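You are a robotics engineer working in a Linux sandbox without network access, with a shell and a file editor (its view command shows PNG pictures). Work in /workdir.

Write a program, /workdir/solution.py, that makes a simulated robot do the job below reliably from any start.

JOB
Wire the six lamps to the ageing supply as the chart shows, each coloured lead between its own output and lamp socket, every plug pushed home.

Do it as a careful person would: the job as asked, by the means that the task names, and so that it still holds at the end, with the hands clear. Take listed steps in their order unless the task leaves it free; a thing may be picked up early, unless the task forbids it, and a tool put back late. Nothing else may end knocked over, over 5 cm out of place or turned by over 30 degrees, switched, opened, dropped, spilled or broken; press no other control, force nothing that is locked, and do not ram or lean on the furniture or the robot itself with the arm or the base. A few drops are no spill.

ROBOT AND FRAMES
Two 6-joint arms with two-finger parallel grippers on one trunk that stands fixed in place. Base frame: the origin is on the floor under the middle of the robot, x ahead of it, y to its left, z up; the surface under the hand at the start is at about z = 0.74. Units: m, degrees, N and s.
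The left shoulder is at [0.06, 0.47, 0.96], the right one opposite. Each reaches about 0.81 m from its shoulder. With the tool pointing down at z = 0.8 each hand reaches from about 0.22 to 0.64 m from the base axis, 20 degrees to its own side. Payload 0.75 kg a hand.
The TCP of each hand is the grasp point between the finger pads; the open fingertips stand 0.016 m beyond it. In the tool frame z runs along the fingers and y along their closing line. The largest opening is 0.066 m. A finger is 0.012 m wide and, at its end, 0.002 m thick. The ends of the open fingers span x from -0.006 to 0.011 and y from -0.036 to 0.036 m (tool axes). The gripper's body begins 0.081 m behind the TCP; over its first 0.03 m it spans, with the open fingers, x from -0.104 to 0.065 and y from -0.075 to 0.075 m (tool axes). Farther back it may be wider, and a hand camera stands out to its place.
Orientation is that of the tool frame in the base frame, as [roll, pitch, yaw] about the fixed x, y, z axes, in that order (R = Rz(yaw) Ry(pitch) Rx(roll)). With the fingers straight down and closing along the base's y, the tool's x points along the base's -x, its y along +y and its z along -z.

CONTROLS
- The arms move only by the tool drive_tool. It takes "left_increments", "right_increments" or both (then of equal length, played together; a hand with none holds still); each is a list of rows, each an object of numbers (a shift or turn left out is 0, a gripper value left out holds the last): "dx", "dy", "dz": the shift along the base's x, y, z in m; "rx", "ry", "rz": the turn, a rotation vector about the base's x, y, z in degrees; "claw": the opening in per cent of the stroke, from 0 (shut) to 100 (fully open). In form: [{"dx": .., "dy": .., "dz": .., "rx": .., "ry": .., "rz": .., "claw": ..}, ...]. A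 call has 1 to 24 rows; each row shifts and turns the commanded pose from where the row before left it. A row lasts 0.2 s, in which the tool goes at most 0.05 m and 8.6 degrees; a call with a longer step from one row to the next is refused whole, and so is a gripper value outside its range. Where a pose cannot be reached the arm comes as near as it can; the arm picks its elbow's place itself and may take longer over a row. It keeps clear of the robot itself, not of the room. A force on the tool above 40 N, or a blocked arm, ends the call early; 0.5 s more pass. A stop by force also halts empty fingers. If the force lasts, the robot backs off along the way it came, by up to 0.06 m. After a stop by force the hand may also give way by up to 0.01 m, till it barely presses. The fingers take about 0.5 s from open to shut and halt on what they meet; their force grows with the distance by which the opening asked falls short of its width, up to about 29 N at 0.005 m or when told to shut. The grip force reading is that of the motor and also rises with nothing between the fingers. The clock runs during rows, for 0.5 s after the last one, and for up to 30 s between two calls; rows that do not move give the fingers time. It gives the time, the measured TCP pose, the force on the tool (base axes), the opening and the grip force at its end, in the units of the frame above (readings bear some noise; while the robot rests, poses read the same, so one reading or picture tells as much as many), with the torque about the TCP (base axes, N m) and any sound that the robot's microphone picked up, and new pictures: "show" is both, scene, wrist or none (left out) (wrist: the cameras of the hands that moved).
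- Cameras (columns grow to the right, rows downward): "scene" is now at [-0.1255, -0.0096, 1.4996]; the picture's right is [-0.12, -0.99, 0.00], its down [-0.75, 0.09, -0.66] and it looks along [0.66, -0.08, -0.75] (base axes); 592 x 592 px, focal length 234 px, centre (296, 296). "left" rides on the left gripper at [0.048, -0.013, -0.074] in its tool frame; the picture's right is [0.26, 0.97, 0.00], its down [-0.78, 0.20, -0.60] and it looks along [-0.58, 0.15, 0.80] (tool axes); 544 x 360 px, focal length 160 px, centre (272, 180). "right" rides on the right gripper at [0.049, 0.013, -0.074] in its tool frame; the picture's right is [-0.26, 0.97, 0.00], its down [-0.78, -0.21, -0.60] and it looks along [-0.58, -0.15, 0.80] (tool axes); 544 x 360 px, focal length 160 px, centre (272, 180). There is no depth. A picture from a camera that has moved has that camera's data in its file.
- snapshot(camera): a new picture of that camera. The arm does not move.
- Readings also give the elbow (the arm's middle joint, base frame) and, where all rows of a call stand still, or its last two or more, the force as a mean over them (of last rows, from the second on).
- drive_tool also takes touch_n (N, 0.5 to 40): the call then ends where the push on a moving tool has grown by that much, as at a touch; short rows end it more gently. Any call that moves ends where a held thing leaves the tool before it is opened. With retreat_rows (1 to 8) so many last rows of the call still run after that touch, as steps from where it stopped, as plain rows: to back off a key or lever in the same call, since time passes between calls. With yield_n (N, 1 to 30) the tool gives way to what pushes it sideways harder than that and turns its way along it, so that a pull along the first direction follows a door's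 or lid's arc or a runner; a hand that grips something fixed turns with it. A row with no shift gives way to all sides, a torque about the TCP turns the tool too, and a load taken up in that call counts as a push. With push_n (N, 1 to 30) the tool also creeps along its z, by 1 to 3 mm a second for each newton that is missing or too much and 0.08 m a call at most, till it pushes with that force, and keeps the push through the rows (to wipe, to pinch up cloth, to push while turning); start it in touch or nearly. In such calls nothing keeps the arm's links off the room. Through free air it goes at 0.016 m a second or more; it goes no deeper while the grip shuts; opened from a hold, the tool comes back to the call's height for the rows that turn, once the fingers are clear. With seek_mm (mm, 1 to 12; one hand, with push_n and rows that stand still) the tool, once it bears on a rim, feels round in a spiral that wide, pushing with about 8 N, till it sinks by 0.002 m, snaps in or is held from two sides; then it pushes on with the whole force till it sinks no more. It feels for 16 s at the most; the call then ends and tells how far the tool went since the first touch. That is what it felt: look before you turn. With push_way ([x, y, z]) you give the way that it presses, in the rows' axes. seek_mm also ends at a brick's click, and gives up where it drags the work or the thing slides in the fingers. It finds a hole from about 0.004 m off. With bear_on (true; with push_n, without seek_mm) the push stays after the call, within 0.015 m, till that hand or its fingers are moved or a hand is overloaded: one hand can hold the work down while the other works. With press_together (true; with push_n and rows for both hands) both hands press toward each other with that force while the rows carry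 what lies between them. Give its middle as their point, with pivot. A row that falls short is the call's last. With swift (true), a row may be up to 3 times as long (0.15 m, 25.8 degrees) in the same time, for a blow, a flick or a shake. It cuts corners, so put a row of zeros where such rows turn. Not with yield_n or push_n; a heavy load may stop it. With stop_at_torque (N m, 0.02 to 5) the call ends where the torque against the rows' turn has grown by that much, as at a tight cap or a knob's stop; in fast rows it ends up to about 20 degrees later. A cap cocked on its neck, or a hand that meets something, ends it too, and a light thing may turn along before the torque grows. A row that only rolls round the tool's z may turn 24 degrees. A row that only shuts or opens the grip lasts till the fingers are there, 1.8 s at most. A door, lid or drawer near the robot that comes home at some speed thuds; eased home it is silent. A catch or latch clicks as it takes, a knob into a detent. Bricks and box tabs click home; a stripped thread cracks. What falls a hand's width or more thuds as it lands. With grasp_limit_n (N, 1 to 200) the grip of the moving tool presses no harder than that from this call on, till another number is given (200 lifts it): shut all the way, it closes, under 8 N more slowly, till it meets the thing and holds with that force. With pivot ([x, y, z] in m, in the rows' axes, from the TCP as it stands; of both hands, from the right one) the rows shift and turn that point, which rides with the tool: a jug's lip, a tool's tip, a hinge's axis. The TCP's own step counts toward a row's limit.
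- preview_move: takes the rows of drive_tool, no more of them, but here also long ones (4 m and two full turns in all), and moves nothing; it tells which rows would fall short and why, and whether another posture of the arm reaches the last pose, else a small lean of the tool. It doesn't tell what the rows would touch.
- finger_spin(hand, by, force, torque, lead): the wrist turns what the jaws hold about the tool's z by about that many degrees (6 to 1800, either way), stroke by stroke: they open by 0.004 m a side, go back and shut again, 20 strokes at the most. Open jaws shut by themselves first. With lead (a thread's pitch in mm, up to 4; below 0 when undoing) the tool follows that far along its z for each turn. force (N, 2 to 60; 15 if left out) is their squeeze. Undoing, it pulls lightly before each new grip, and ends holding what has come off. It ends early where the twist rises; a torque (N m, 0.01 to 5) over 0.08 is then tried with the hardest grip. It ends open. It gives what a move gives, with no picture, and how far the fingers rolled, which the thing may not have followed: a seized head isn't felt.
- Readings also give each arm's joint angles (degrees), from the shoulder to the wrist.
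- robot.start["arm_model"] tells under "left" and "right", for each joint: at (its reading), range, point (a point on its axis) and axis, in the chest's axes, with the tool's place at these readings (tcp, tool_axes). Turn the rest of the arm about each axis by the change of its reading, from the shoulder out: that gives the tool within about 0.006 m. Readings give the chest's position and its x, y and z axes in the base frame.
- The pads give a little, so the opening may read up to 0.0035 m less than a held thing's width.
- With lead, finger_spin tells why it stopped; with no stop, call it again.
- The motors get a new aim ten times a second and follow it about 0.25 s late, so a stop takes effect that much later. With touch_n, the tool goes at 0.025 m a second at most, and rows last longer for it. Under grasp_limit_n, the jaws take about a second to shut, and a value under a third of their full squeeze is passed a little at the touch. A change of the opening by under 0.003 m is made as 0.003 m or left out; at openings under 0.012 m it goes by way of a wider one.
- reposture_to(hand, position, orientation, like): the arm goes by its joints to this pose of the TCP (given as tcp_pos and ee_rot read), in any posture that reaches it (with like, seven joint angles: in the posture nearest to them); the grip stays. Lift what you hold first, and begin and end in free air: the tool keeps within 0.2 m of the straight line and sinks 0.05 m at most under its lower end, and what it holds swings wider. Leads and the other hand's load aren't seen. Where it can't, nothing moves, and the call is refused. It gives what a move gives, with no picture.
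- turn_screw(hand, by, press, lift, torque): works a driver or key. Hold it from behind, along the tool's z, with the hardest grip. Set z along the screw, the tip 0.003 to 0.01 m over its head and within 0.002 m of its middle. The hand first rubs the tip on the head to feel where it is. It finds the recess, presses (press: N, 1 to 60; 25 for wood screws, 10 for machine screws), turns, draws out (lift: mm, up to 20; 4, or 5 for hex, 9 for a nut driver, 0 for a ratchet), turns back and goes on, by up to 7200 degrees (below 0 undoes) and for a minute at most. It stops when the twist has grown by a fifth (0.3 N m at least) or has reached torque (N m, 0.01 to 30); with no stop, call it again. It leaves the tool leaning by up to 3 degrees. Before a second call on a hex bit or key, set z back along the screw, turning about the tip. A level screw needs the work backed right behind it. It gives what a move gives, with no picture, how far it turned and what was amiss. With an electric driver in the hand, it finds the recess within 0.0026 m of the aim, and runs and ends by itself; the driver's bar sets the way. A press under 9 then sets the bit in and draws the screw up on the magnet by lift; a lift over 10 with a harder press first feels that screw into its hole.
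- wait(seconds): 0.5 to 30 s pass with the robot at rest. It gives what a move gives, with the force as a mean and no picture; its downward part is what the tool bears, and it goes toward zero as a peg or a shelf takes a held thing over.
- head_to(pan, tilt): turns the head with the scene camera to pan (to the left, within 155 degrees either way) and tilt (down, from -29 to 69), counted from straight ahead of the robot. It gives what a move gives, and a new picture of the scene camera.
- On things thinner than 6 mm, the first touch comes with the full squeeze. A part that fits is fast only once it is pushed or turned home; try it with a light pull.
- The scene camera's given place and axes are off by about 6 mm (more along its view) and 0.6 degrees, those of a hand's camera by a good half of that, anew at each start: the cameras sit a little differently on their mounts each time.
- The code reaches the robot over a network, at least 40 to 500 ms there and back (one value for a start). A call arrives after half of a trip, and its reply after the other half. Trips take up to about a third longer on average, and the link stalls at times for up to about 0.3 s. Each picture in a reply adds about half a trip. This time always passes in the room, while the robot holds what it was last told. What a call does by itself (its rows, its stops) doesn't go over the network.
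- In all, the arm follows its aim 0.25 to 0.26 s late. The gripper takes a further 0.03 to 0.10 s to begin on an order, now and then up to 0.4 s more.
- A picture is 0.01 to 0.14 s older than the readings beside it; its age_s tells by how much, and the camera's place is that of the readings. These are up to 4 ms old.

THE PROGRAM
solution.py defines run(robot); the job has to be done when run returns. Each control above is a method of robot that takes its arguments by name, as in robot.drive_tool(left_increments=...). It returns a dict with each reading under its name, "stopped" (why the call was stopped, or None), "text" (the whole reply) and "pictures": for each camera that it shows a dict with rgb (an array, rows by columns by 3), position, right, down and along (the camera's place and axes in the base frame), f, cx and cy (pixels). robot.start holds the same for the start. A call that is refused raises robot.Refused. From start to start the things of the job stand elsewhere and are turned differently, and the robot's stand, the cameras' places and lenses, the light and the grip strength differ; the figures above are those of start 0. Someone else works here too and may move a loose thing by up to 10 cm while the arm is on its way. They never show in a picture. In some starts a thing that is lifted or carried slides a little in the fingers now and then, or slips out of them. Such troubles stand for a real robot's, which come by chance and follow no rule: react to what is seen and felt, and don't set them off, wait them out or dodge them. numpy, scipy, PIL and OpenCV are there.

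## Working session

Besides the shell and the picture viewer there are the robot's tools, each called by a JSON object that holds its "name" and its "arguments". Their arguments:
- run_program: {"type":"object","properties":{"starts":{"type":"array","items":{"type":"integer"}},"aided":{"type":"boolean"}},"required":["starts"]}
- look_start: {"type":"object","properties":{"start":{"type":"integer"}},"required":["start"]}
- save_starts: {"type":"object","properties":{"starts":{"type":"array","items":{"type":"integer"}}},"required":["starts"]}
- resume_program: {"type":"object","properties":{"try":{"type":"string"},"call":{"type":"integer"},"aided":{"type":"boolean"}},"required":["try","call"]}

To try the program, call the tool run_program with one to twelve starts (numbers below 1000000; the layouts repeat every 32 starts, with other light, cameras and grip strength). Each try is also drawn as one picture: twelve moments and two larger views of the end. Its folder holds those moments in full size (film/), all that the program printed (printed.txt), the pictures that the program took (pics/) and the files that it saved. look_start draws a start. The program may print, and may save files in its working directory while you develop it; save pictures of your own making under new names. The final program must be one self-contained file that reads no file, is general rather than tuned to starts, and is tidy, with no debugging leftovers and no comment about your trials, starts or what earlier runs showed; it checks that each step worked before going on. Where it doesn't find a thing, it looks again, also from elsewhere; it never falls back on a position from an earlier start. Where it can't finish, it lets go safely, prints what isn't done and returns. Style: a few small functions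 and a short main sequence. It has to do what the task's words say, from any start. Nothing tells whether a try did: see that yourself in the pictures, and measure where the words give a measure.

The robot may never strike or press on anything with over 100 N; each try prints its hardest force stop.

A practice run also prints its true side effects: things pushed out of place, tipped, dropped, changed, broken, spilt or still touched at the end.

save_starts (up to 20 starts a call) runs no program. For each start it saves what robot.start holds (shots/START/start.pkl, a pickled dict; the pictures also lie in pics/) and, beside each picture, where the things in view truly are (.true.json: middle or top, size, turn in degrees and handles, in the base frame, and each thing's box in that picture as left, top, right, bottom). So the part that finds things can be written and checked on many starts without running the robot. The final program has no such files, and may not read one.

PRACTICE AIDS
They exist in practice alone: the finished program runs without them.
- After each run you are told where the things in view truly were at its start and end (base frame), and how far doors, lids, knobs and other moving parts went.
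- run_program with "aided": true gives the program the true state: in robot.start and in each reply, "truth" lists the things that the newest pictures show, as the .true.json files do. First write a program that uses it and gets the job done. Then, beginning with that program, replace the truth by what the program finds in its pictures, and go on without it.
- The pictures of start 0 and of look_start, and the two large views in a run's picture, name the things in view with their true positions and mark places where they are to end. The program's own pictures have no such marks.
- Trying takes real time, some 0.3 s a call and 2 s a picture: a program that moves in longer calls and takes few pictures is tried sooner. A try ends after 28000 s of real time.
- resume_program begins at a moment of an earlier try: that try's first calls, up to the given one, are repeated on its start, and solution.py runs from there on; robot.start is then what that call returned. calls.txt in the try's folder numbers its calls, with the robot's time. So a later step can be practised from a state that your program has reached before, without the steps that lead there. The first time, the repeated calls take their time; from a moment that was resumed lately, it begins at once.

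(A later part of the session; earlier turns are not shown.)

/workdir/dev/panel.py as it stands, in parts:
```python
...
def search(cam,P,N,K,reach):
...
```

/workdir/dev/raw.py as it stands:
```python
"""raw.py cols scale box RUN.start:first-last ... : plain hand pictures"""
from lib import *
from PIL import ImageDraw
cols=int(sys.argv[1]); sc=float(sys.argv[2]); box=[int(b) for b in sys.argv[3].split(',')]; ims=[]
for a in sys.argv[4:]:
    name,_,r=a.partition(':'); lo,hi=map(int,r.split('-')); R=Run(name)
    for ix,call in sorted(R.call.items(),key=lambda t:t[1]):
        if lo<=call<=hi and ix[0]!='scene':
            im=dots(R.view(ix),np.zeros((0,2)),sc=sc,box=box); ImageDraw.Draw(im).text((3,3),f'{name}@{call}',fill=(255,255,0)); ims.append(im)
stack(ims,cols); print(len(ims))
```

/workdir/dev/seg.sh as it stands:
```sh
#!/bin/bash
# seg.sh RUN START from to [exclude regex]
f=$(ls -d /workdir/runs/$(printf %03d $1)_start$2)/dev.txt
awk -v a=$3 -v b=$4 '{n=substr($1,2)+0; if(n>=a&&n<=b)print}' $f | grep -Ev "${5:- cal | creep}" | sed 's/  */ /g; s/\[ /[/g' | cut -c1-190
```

View /tmp/a.png

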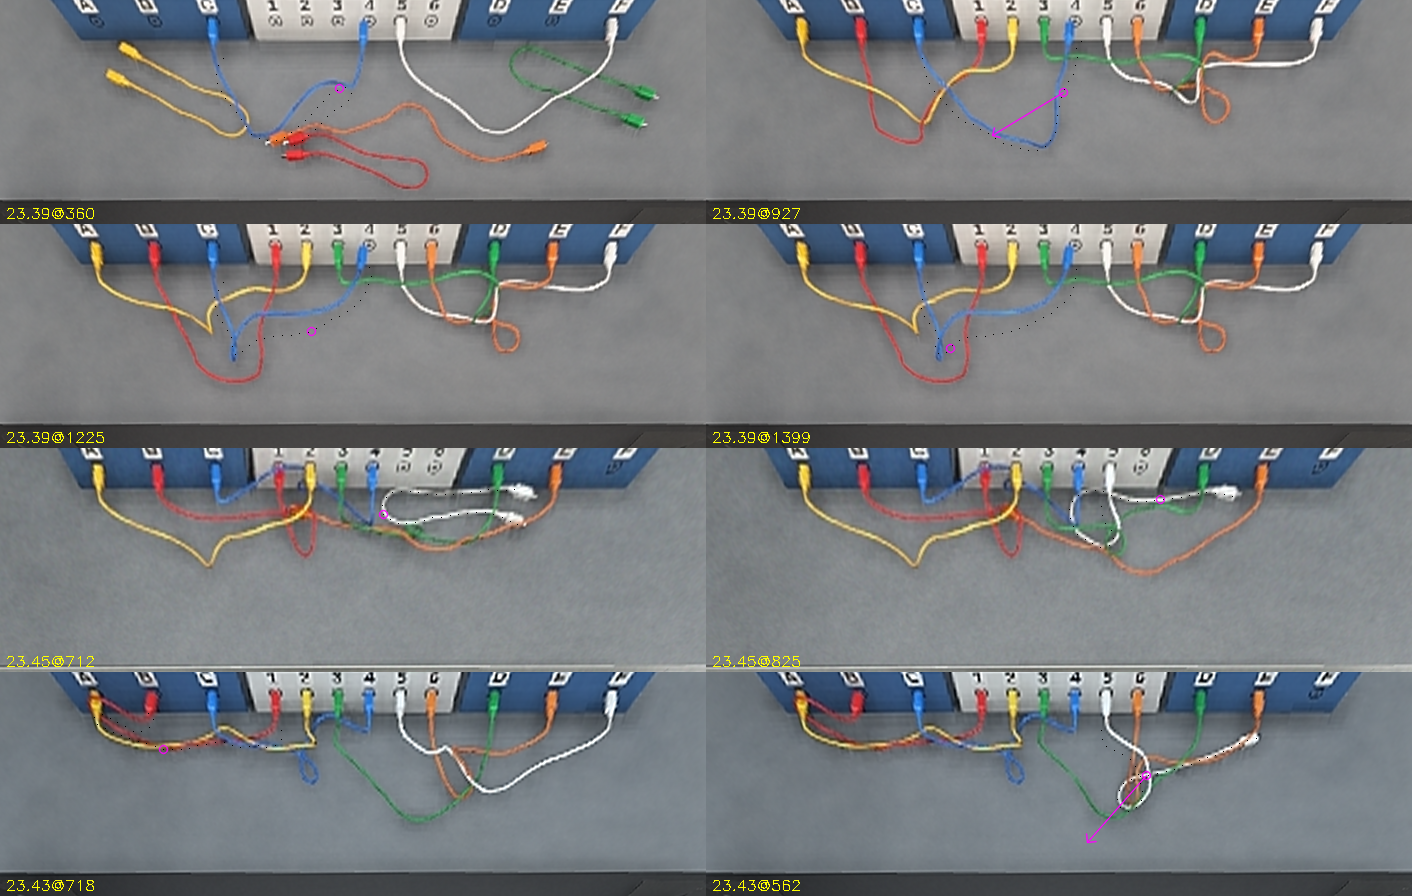

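```bash
cd /workdir && for s in 32 33 34 36 39 43 44 45 46; do python3 - $s <<'EOF'
import sys,re
out=[];cur=None
for l in open(f'/workdir/runs/023_start{sys.argv[1]}/dev.txt'):
    p=l.split()
    if p[1]=='tug' and p[2]!='by':
        if cur: out.append(cur)
        m=re.search(r'\[\s*(\S+)\s+(\S+)\s+(\S+).*\] (\(.*\)) (\d+) (\d+)',l[l.index('tug'):]); cur=f'{p[0]} x{float(m[1]):.0f} y{float(m[2]):.0f} {m[4].replace(" ","")} {m[5]}/{m[6]}'
    elif cur:
        if p[1]=='cable': cur+=f' c{p[2]}:{float(p[3]):.1f}'
        elif p[1]=='sunk': cur+=' z%.1f'%float(l.split('[')[2].split(']')[0].split()[2])
        elif p[1]=='closed': cur+=' w%.1f'%(1000*float(l.split(']')[2].split()[0]))
        elif p[1] in('higher','clutch','tugged'): cur+=f' {p[1][:2]}{float(p[2])*1000:.1f}'
        elif p[1]=='TROUBLE': cur+=' T:'+' '.join(p[2:])[:75]; out.append(cur); cur=None
        elif p[1]=='=====': out.append(cur); cur=None
print('start',sys.argv[1]); print('\n'.join(out[:19]))
EOF
done
```

```text
start 32
[325] x-86 y-46 (0,27,0) 82/98 c0:0.8 c0:0.8 z-0.4 w2.2 cl3.6 tu3.6
start 33
[238] x-194 y-154 (180,27,0) 64/102 c2:0.7 c0:0.7 z-1.0 w2.4 cl3.6 tu3.7
[528] x-95 y-230 (0,27,0) 39/67 c-1:0.5 c0:0.4 z-1.1 w2.4 cl3.7 tu3.4
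[576] x-122 y-99 (180,15,0) 73/99 c0:0.8 c0:0.8 z-3.6 w0.0 hi0.0 hi0.0 hi0.0 T:the fingers missed the white cable
start 34
[472] x-74 y-78 (0,27,0) 85/101 c0:0.8 c0:0.8 z-0.5 w2.7 cl3.6 tu3.6
[698] x-84 y-52 (0,27,0) 24/48 c-2:0.7 c0:0.6 z-0.5 w2.6 cl3.8 tu3.6
start 36
[454] x-85 y-213 (180,27,0) 91/107 c0:0.6 c0:0.5 z-2.1 w2.2 cl3.7 tu3.7
[603] x-179 y-100 (180,27,0) 77/93 c7:0.5 c-2:0.4 z-3.5 w3.0 cl3.7 tu3.7
[695] x-29 y289 (-20,27,-22) 93/109 c1:0.8 c0:0.7 z-2.5 w0.0 hi0.0 hi0.0 hi0.0 T:the fingers missed the yellow cable
[725] x-79 y273 (0,27,0) 92/108 c2:0.7 c0:0.7 z-0.5 w2.6 cl3.7 tu3.7
[836] x-128 y-152 (0,27,0) 65/89 c2:0.1 T:the white cable is not there
start 39
[229] x-122 y88 (0,27,0) 90/106 c1:0.8 c0:0.8 z-0.5 w2.6 cl3.7 tu3.3 z0.3 w11.9
[365] x-81 y23 (0,27,0) 67/101 c-9:0.0 T:the blue cable is not there
[377] x-88 y37 (0,27,0) 63/103 c2:0.0 T:the blue cable is not there
[389] x-129 y39 (0,27,0) 87/103 c-24:0.3 T:there is no room to grip the cable
[401] x-119 y34 (0,15,0) 85/103 c-16:0.4 T:there is no room to grip the cable
[413] x-79 y17 (0,27,0) 67/103 c-6:0.0 T:the blue cable is not there
[475] x-194 y137 (180,27,0) 86/102 c1:0.8 c0:0.8 z-4.1 w2.0 cl3.5 tu3.3
[805] x-72 y256 (0,27,0) 48/84 c0:0.8 c0:0.7 z-0.5 w2.6 cl3.7 tu3.7
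[869] x-112 y42 (0,27,0) 91/105 c1:0.7 c0:0.7 z-1.1 w2.9 cl3.7 tu3.7
[932] x-87 y-7 (0,27,0) 77/97 c8:0.7 c-2:0.8 z-0.6 w0.0 hi0.4 hi1.5 cl3.3 tu3.5
[961] x-77 y-10 (0,27,0) 79/97 c15:0.6 c-4:0.8 z-0.7 w0.0 hi0.0 hi0.7 hi1.5 cl3.3 tu3.3
[993] x-126 y7 (0,27,0) 69/97 c3:0.7 c0:0.6 z-0.7 w1.8 cl3.3 tu0.0
[1016] x-194 y117 (0,27,0) 43/99 c1:0.8 c3:0.6 z-0.6 w0.0 hi0.0 hi0.7 hi1.1 cl2.6 tu24.6 T:stopped in row 5 (left hand): the force on the tool passed its limit at 40 
[1082] x-79 y17 (0,27,0) 69/109 c-1:0.7 c4:0.6 z-0.6 w0.0 hi0.0 hi0.0 hi1.1 cl2.4 tu2.4
[1114] x-132 y73 (0,15,0) 63/109 c4:0.7 c3:0.7 z0.0 w2.0 cl3.5 T:stopped in row 13 (left hand): the held thing left the tool; the commanded 
[1137] x-101 y105 (0,27,0) 45/93 c15:0.6 c-1:0.6 z-2.4 w0.0 hi0.0 hi0.0 hi0.0 T:the fingers missed the blue cable
[1168] x-68 y273 (0,27,0) 93/109 c3:0.7 c0:0.6 z-0.7 w2.0 cl3.3 tu3.3
[1230] x-112 y71 (0,27,0) 55/89 c17:0.5 c2:0.9 z-0.6 T:stopped in row 1 (left hand): the force on the tool passed its limit at 40 
[1251] x-112 y80 (0,27,0) 54/90 c10:0.7 c-1:0.7 z-1.4 T:stopped in row 1 (left hand): the force on the tool passed its limit at 40 
start 43
[354] x-94 y-44 (0,27,0) 84/100 c-2:0.8 c0:0.8 z-0.7 w2.7 cl3.8 tu3.8
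[567] x-107 y-148 (0,27,0) 56/98 c-2:0.4 c16:0.2 z-3.7 w1.9 cl3.5 T:stopped in row 8 (right hand): the held thing left the tool; the commanded 
[590] x-129 y-129 (0,27,0) 67/97 c1:0.2 c-1:0.1 T:the white cable is not there
[612] x-126 y-136 (0,27,0) 68/96 c-1:0.5 c0:0.4 z0.6 w2.2 cl3.5 tu3.5
[723] x-61 y322 (0,27,-12) 45/101 c-1:0.1 T:the red cable is not there
[735] x-31 y362 (140,27,-12) 91/103 c3:0.9 c6:0.9 T:there is no room to grip the cable
[749] x-32 y362 (140,27,-12) 91/103 c4:0.9 c5:0.9 T:there is no room to grip the cable
[763] x-31 y362 (140,27,-12) 89/101 c4:0.9 c7:0.9 T:there is no room to grip the cable
[777] x-31 y357 (140,27,-12) 89/101 c4:0.9 c4:0.9 T:there is no room to grip the cable
[791] x-61 y321 (0,27,0) 45/101 c0:0.2 c0:0.1 T:the red cable is not there
[805] x-62 y312 (0,27,-12) 42/100 c2:0.1 T:the red cable is not there
[817] x-59 y325 (0,27,-12) 45/99 c1:0.4 c0:0.2 z-0.5 w1.9 cl3.5 tu3.5
[840] x-39 y362 (160,34,-12) 91/103 c0:0.9 c11:0.7 T:there is no room to grip the cable
[854] x-109 y364 (0,27,0) 57/103 c-2:0.8 c0:0.8 z-0.1 w1.9 cl3.5 tu3.5
start 44
[112] x-40 y56 (0,15,22) 91/105 c-1:0.8 c0:0.8 z-2.2 w0.0 hi0.0 hi0.0 hi0.0 T:the fingers missed the orange cable
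[142] x-38 y56 (0,15,22) 92/106 c-1:0.8 c0:0.8 z-2.2 w0.0 hi0.0 hi0.0 hi0.0 T:the fingers missed the orange cable
[172] x-37 y57 (40,27,0) 92/108 c1:0.8 c0:0.8 z-2.6 w2.0 cl3.4 tu3.4
[234] x-152 y121 (0,27,0) 65/91 c-4:0.7 c1:0.7 z-1.2 w3.1 cl3.7 tu3.7
[307] x-132 y46 (0,27,0) 59/103 c0:0.7 c0:0.6 z-0.7 T:stopped in row 1 (left hand): the force on the tool passed its limit at 40 
[329] x-139 y60 (0,27,0) 77/109 c-1:0.7 c0:0.7 z-0.4 w2.4 cl3.4 tu3.4
[638] x-119 y-73 (0,27,0) 89/103 c1:0.7 c0:0.5 z-1.5 w3.1 cl3.7 tu3.7
start 45
[165] x-88 y268 (0,27,0) 53/107 c0:0.8 c0:0.8 z-1.2 w1.8 cl3.6 tu3.6
[375] x-81 y81 (0,27,0) 91/103 c-9:0.8 c1:0.8 z-0.2 w2.9 cl4.2 tu5.0 z-0.8 w11.9
[482] x-112 y-6 (0,27,0) 75/103 c-3:0.8 c0:0.8 z-0.1 T:stopped in row 1 (right hand): the force on the tool passed its limit at 40
[563] x-78 y363 (0,15,0) 86/100 c-1:0.9 c0:0.8 z-0.0 w1.9 cl3.6 tu3.5
[717] x-43 y-52 (0,27,-12) 50/108 c-1:0.6 c0:0.5 z-1.5 w0.0 hi0.0 hi0.0 hi0.0 T:the fingers missed the white cable
[747] x-38 y-203 (20,27,12) 89/107 c0:0.3 c0:0.3 z-0.9 w0.0 hi0.0 hi0.0 hi0.0 T:the fingers missed the white cable
[816] x-18 y-184 (40,34,12) 73/99 c1:0.3 c0:0.1 T:the white cable is not there
[830] x-18 y-173 (40,34,12) 71/99 c0:0.4 c0:0.2 z-1.3 w0.0 hi0.0 hi0.0 hi0.0 T:the fingers missed the white cable
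[860] x-17 y-189 (20,27,22) 74/98 c0:0.3 c1:0.2 z-2.4 w0.0 hi0.0 hi0.0 hi0.0 T:the fingers missed the white cable
[890] x-17 y-190 (40,34,12) 75/99 c0:0.3 c0:0.1 T:the white cable is not there
[904] x-23 y-150 (0,15,22) 67/99 c1:0.3 c-1:0.2 z-2.0 w0.0 hi0.0 hi0.0 hi0.0 T:the fingers missed the white cable
[934] x-19 y-188 (40,34,12) 75/99 c1:0.2 c0:0.2 z-1.7 w0.0 hi0.0 hi0.0 hi0.0 T:the fingers missed the white cable
[964] x-22 y-164 (40,34,12) 70/98 c0:0.3 c0:0.2 z-1.2 w0.0 hi0.0 hi0.0 hi0.0 T:the fingers missed the white cable
[994] x-24 y-153 (0,15,22) 68/98 c0:0.3 c0:0.2 z-1.8 w0.0 hi0.0 hi0.0 hi0.0 T:the fingers missed the white cable
[1024] x-22 y-173 (0,15,22) 21/47 c0:0.3 c0:0.2 z-2.2 w0.0 hi0.0 hi0.0 hi0.0 T:the fingers missed the white cable
[1054] x-17 y-202 (20,34,22) 78/98 c0:0.1 T:the white cable is not there
[1066] x-20 y-156 (40,34,12) 69/99 c-2:0.2 c1:0.3 z-1.4 w0.0 hi0.0 hi0.0 hi0.0 T:the fingers missed the white cable
[1096] x-19 y-170 (40,34,12) 21/47 c-1:0.3 c1:0.3 z-1.4 w0.0 hi0.0 hi0.0 hi0.0 T:the fingers missed the white cable
[1126] x-109 y-225 (0,27,0) 29/103 c0:0.8 c-1:0.8 z0.5 w2.3 cl3.7 tu3.6
start 46
[89] x-195 y50 (0,27,0) 70/84 c1:0.8 c0:0.8 z-1.2 w2.0 cl3.5 tu3.5
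```

```bash
cd /workdir && sh dev/seg.sh 23 39 313 356 'cal|creep' | cut -c1-150; grep -h -A1 ' sunk' runs/023_start39/dev.txt | grep -B1 'stopped in row 1 ' | head; grep -h -A1 ' sunk' runs/023_start44/dev.txt runs/023_start45/dev.txt | grep -B1 'stopped in row 1 '; cd dev; python3 raw.py 4 1.6 150,20,400,280 23.39:321-355 23.43:710-714 23.47:548-548
```

```text
[313] pushed 9 [-0.1 226. 39.4 -0.8 -0.4 -0.2] [-10.1 7.2 5.9] snap
[316] seated C [-0.8 -0. 0.1 2.3 -0.4 0.4] 0.97
[318] found orange 1.12[-172 137 -82] 1.03[-89 3 -97] 0.63[-74 255 22] 0.61[-172 220 -165]
[318] ===== orange E 4 0
[318] pick left (0, 27, 0) False [-172.3 137.1 6.5 0. 0. -82.5]
[321] sight 0.62[-174.7 137. 6.8 0.6 -1.1 -88.7]
[321] cover 0.13
[321] TROUBLE a cable lies over the orange plug
[325] found orange 1.11[-176 139 -90] 1.04[-89 3 -97] 0.62[-76 255 22] 0.62[-176 215 -157]
[325] ===== orange E 5 1
[325] pick right (180, 27, 0) False [-89.7 3.1 6.5 -0. -0. -97.5]
[328] sight 0.84[-92.3 4.3 6.2 -10.4 -3.4 -102.8]
[328] cover 0.04
[330] sight 0.78[-92.2 4.2 6.7 -10.9 -5.7 -104.4]
[330] cover 0.04
[330] high False
[335] sunk [-3.84 3.71 -0.04] [-4.2 -9.2 5.7]
[336] closed [-3.84 3.71 -0.04] 0.013 [-4.4 -5.7 5.3]
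[338] held [-18.9 0.5 2.2 5.6 -0.3 179.6] 0.85 at [-86.3 19.8 49.7 -4.4 -3.7 -103.6]
[338] lay down [-0.18 -0.31 -30. ] False
[347] seated F [0.7 -0.4 0. -6.6 -0.1 -0.2] 0.9
[349] seated 5 [-0.5 -0.1 0.2 -2.3 -0.1 0.4] 0.79
[351] seated 4 [-4.3 0. 0. -15.1 0. -0. ] 0.05
[353] seated 4 [-3.5 -0. -0. -17.3 -0. -0. ] 0.06
[355] seated 4 [-3.7 0. 0. -14.6 0. -0.1] 0.06
[355] EVENT out4
[1241] sunk [-1.54  1.02 -0.6 ] [ 1.3 -0.1  5.7]
[1242] TROUBLE stopped in row 1 (left hand): the force on the tool passed its limit at 40 N (the readings are from after the stop); the commanded pose is now the measured one
--
[1262] sunk [ 1.13 -0.53 -1.35] [-3.1  2.5  8. ]
[1263] TROUBLE stopped in row 1 (left hand): the force on the tool passed its limit at 40 N (the readings are from after the stop); the commanded pose is now the measured one
--
[1649] sunk [-1.26 -0.25 -0.92] [ 0.4 -0.1  8.1]
[1650] TROUBLE stopped in row 1 (left hand): the force on the tool passed its limit at 40 N (the readings are from after the stop); the commanded pose is now the measured one
[319] sunk [ 0.93  1.92 -0.7 ] [0.9 1.9 7.1]
[320] TROUBLE stopped in row 1 (left hand): the force on the tool passed its limit at 40 N (the readings are from after the stop); the commanded pose is now the measured one
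--
[493] sunk [ 2.12  0.35 -0.07] [-4.6 -4.2  8.6]
[494] TROUBLE stopped in row 1 (right hand): the force on the tool passed its limit at 40 N (the readings are from after the stop); the commanded pose is now the measured one
13
```

View /tmp/a.png

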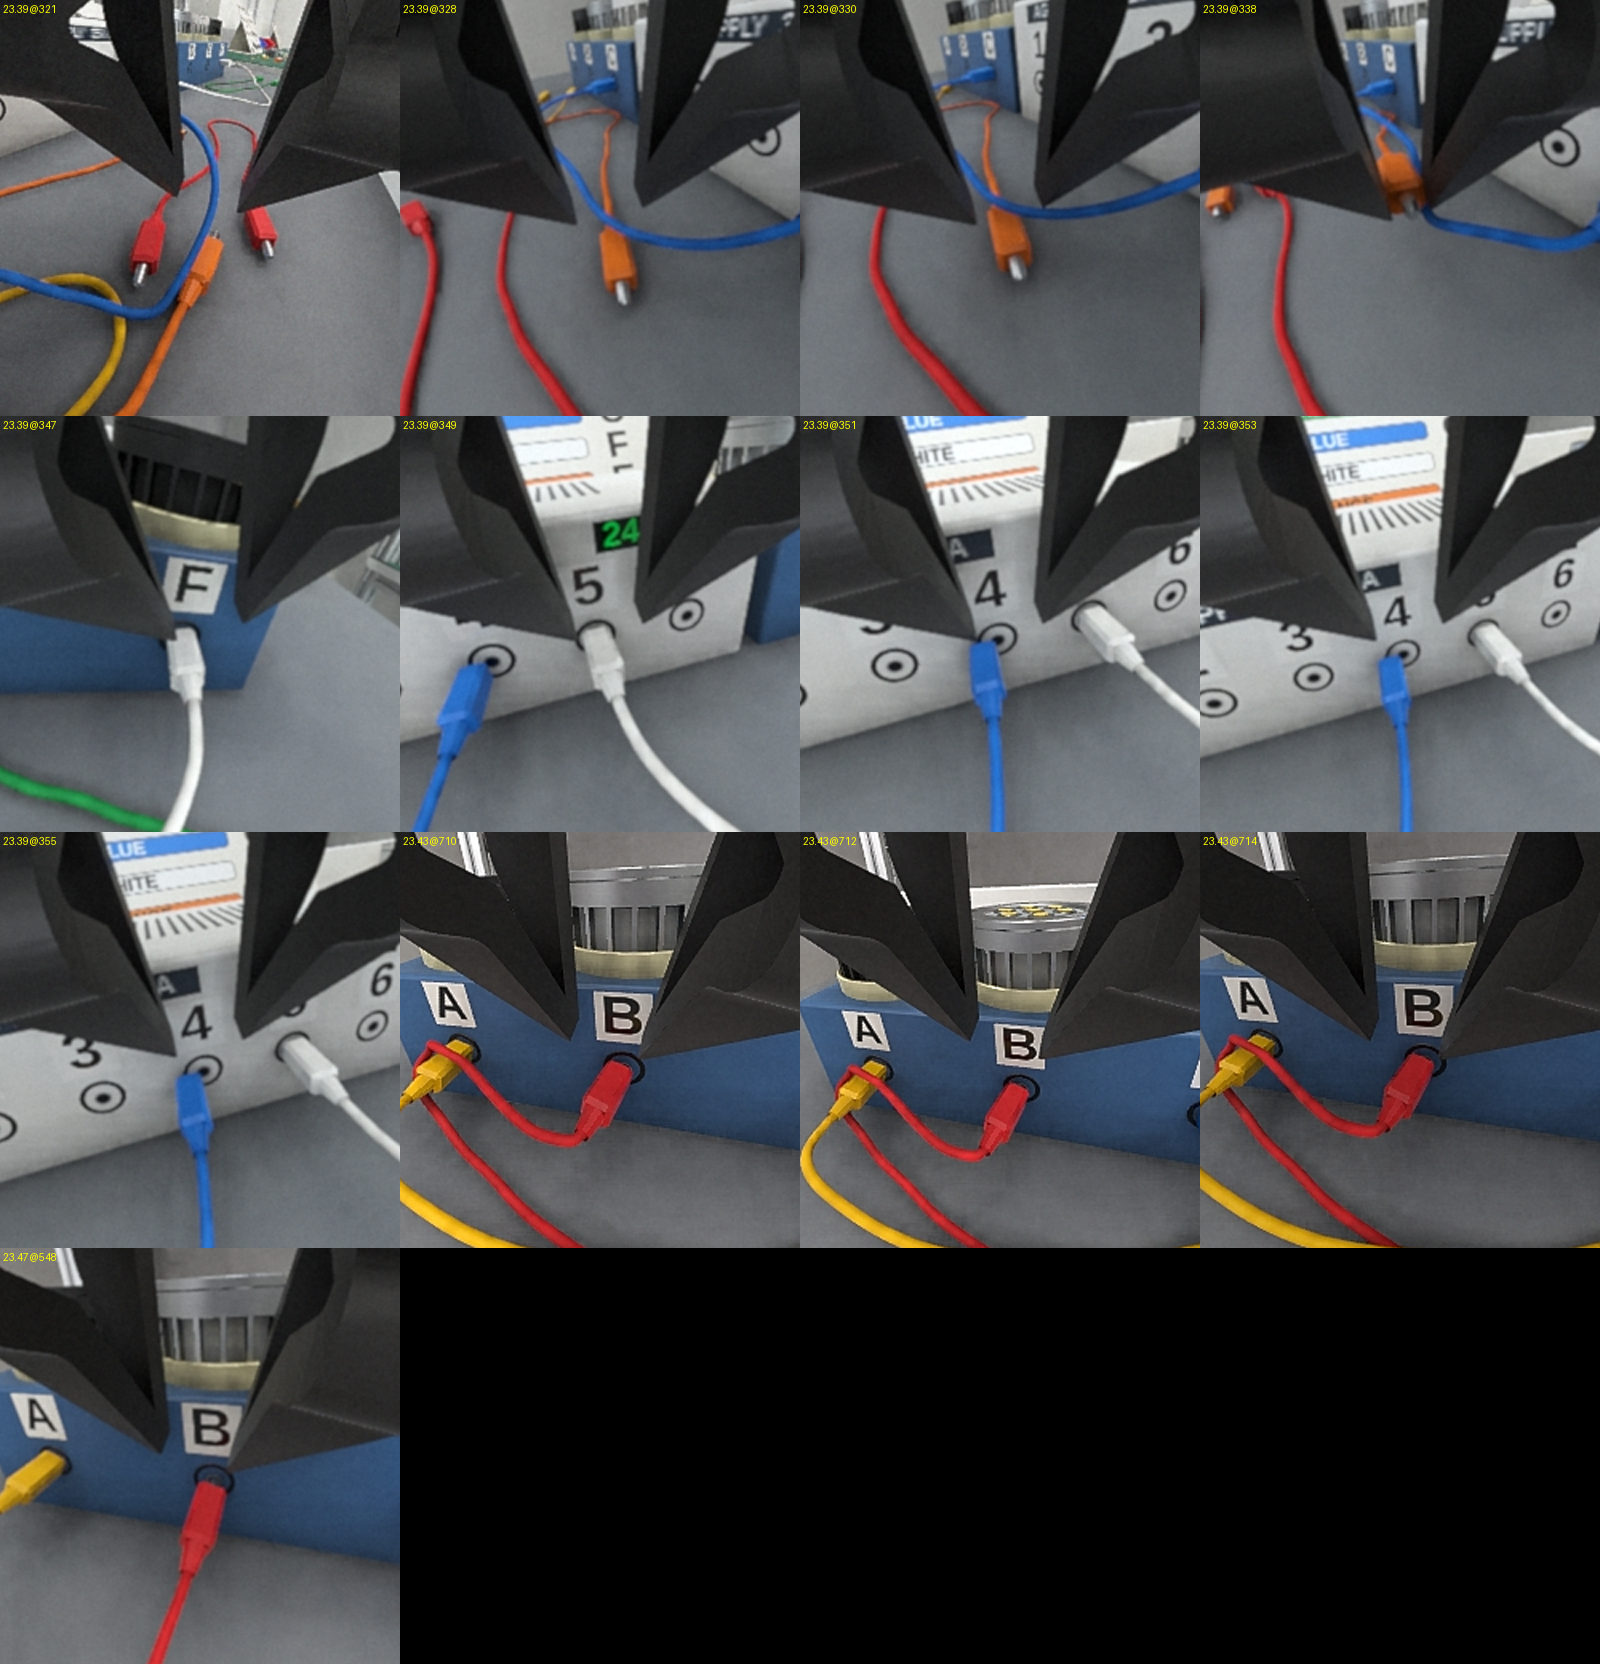

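```bash
cd /workdir/dev; python3 scm.py 2 23.45:1235,1258,1281,1311,1353,1376,1436,1459,1578,1609 23.33:528,576
```

```text
(no output)
```

View /tmp/a.png

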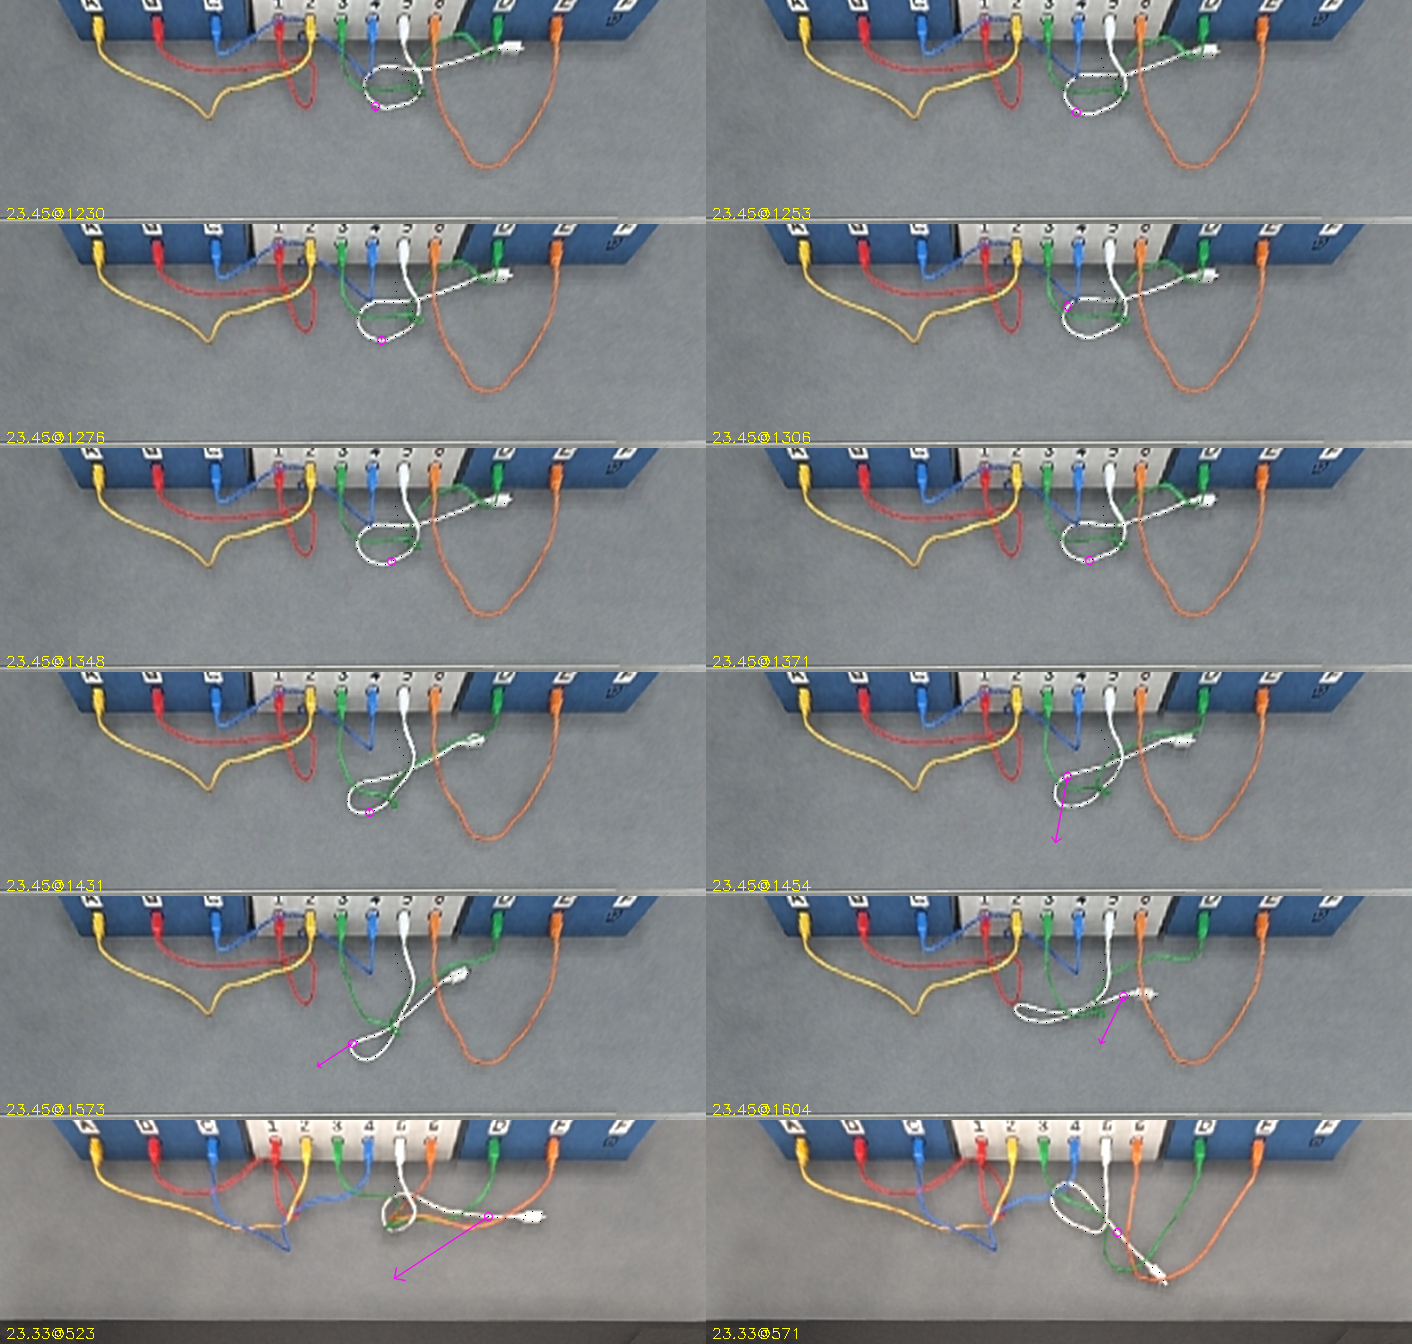

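```bash
cd /workdir; for r in 23.32 23.34 23.43 23.44 23.45 22.16 22.22 22.3 22.28; do echo $r $(grep '===== orange' runs/0${r%.*}_start${r#*.}/dev.txt | awk '{print $1 $4}'); done
```

```text
23.32 [280]E [320]6 [343]6
23.34 [333]E [347]E [428]E [467]6 [490]6 [758]E
23.43 [181]E [309]E [349]6 [372]6
23.44 [108]E [137]E [167]E [295]E [302]E [324]E [347]E [388]6 [633]6 [656]6
23.45 [128]E [146]E [160]E [308]E [329]E [370]6 [470]6 [477]6 [1121]6 [1144]6 [1169]6 [1192]6
22.16 [311]E [444]6 [485]E [528]6
22.22 [108]E [211]E [251]6 [258]6 [280]6
22.3 [188]E [227]6 [249]6 [262]6 [283]6
22.28 [267]E [274]E [296]E [318]E [355]6 [362]6 [386]6
```

```bash
cd /workdir/dev; python3 scm.py 2 23.32:280,320 23.34:428,467 23.43:309,349 23.45:329,370 23.44:108,388 22.22:211,251 22.3:188,227
```

```text
(no output)
```

View /tmp/a.png

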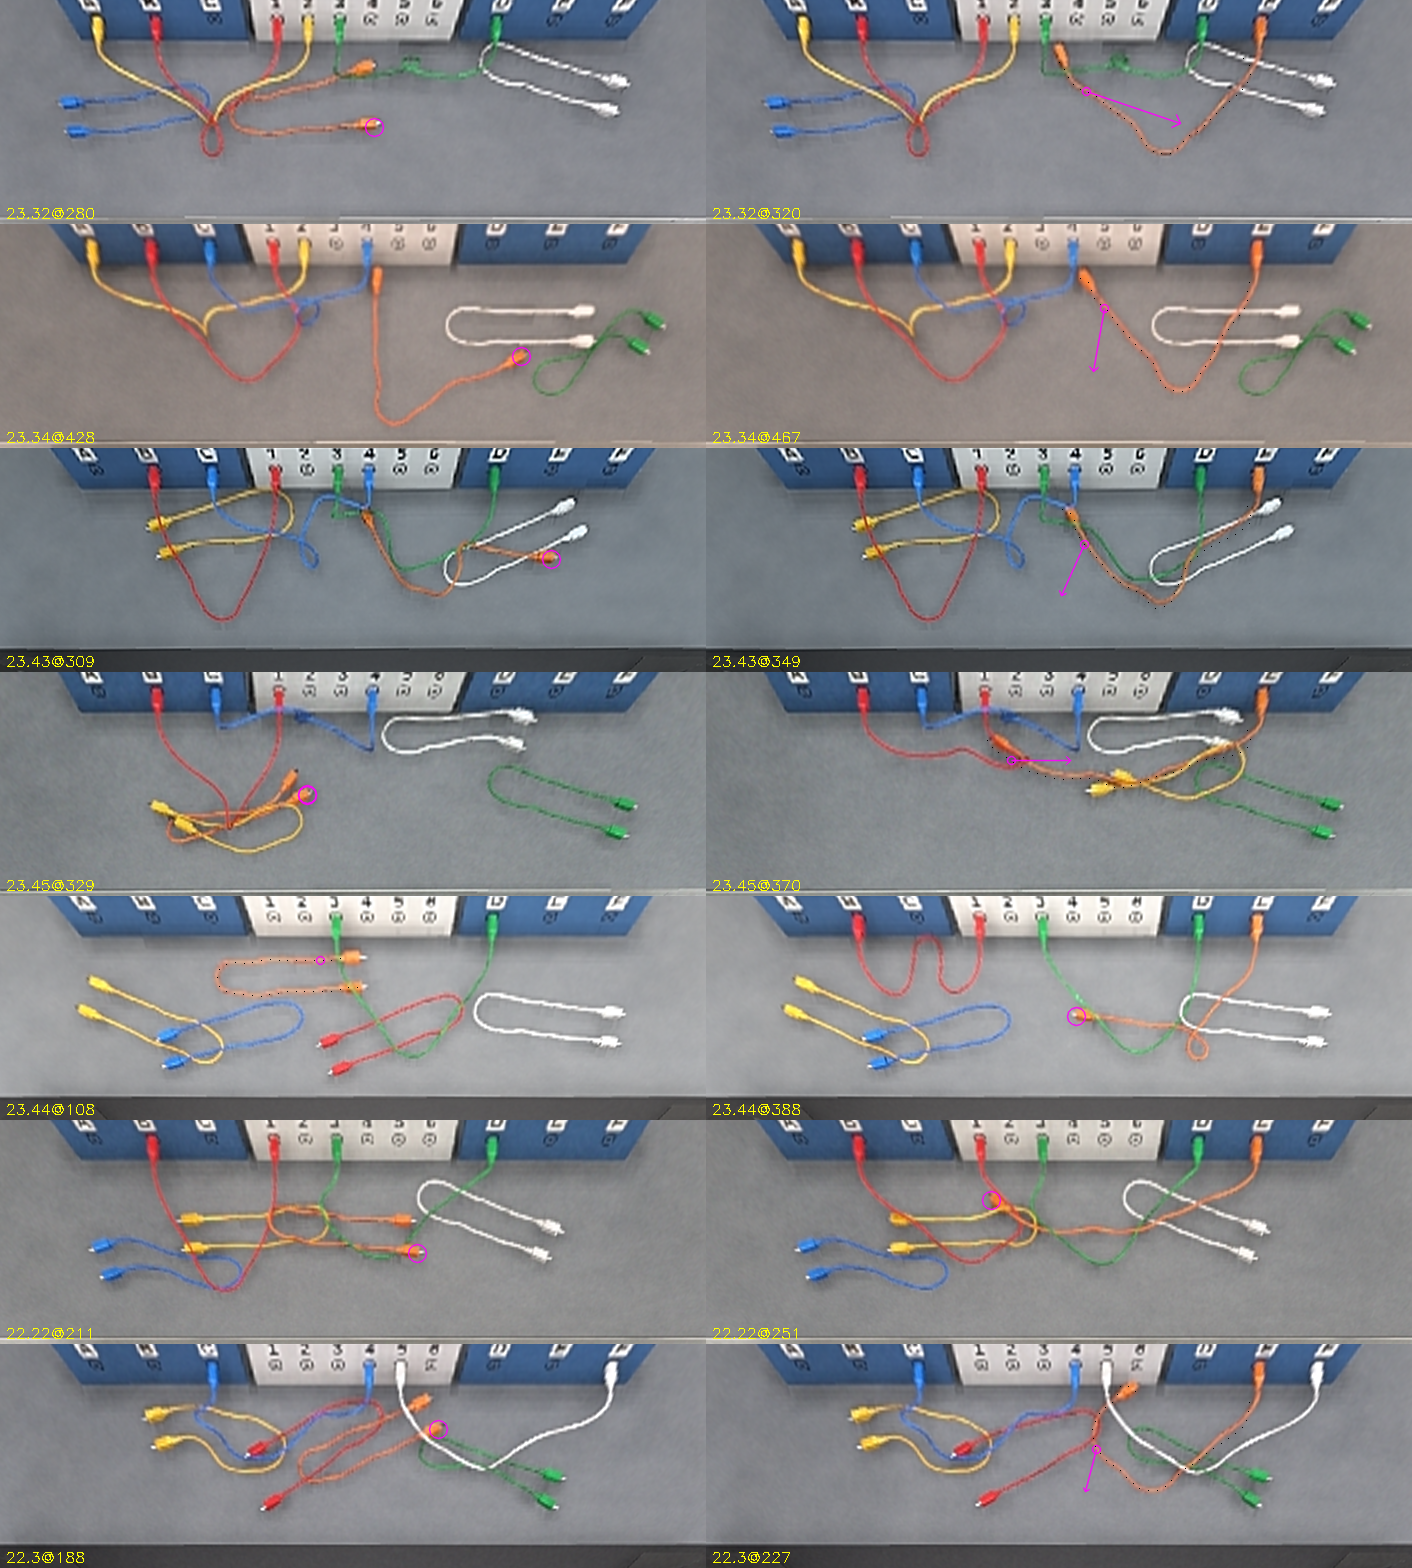

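```bash
cd /workdir; sh dev/seg.sh 23 34 222 243 'cal|creep|push' | cut -c1-130;  sh dev/seg.sh 23 34 333 347 'cal|creep' | cut -c1-130; sh dev/seg.sh 23 34 646 664 'cal|creep' | cut -c1-130; sh dev/seg.sh 23 33 640 688 'cal|creep|seated [^E]' | cut -c1-130; cd dev; python3 scm.py 2 23.34:225,335,650 23.33:700 23.39:229,560
```

```text
[222] seated B [-0.1 -0.1 0.1 10.1 0.6 -0.3] 0.94
[224] found red 0.79[-61 55 7] 0.56[-94 309 45] 0.53[-20 341 22] 0.48[-101 46 -15]
[224] ===== red 1 2 0
[224] pick left (0, 27, 0) True [-61.1 55.7 6.5 0. 0. 7.5]
[227] sight 0.82[-61.3 53.6 6.1 1. -0.7 6.9]
[227] cover 0.0
[229] sight 0.83[-62.3 53.5 6.3 3.9 1.5 7.1]
[229] cover 0.0
[229] high True
[234] sunk [2.06 -2.16 1.29] [-5.4 7.7 5.5]
[235] closed [2.06 -2.16 1.29] 0.012 [-5.2 8.2 3.5]
[237] held [3.9 -0.7 -1.7 0.5 -4.7 -1.6] 0.56 at [-81. 55.7 56.4 1.5 -3.8 5.7]
[239] held [3.7 -1.1 -3.4 0.8 -1.7 -2.5] 0.72 at [-88.7 99.4 67.2 -1.1 1.8 -4.1]
[243] held [3.7 -0.3 -2.8 0.7 -2.6 -1. ] 0.59 at [-30.3 130.2 41.1 0.4 -0.4 5. ]
[333] found orange 0.92[-71 7 -97] 0.55[-88 291 45] 0.48[-133 244 -135] 0.47[-79 317 60]
[333] ===== orange E 1 0
[333] pick right (165, 34, 0) False [-71.7 7.1 6.5 -0. -0. -97.5]
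[336] sight 0.87[-74.2 6.7 6.3 0.6 -1.8 -106.7]
[336] cover 0.03
[338] sight 0.90[-74. 6.5 6.2 1.1 0.8 -105.5] 0.76[-49.9 -0.9 7.4 1.8 -3.3 -105.2]
[338] cover 0.02
[338] high False
[343] sunk [-5.47 0.46 -7.4 ] [3.4 0.1 9.3]
[343] TROUBLE something is in the fingers' way
[347] found orange 0.73[-47 0 -105] 0.69[-73 7 -105] 0.58[-56 169 90] 0.55[-72 15 165]
[347] ===== orange E 2 1
[347] pick right (165, 27, 0) False [-73.4 7.4 6.5 -0. -0. -105. ]
[646] seated 5 [-0.4 0. -0.1 -0.4 -0.1 0.6] 0.88
[648] found white 0.91[-82 -301 -90] 0.71[-21 -74 15] 0.67[-56 -35 22] 0.62[-82 -227 90]
[648] ===== white F 2 0
[648] pick right (0, 27, 10) True [-82. -301. 6.5 0. 0. -90. ]
[651] sight 0.88[-92.9 -308.3 5.4 -0.8 -0.6 -102.4]
[651] cover 0.0
[653] sight 0.93[-93. -307.9 5.5 -2.4 -1.2 -102.3]
[653] cover 0.0
[653] high False
[658] sunk [-1.85 0.98 -1.97] [-4. -3.6 6.2]
[659] closed [-1.85 0.98 -1.97] 0.0122 [-0.9 -2. 5. ]
[661] held [2.6 0.1 -2.2 -0.2 1.6 0.3] 0.72 at [-87.6 -300.9 55.4 7.6 -8.4 -102.4]
[662] TROUBLE the white plug has slipped out
[642] seated E [-3.7 0.1 0. 2.1 -0.1 -1.7] 0.78
[642] EVENT reseat
[649] sunk [-1.74 -3.21 -3.52] [-4.9 1.5 12.8]
[649] TROUBLE something is in the fingers' way
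[677] seated E [-5.1 0.2 0.3 -6.3 -1.1 -1.1] 0.81
[677] EVENT reseat
[684] sunk [-0.21 -2.17 -2.31] [-3.1 1.3 13.1]
[685] TROUBLE stopped in row 1 (right hand): the force on the tool passed its limit at 40 N (the readings are from after the stop)
```

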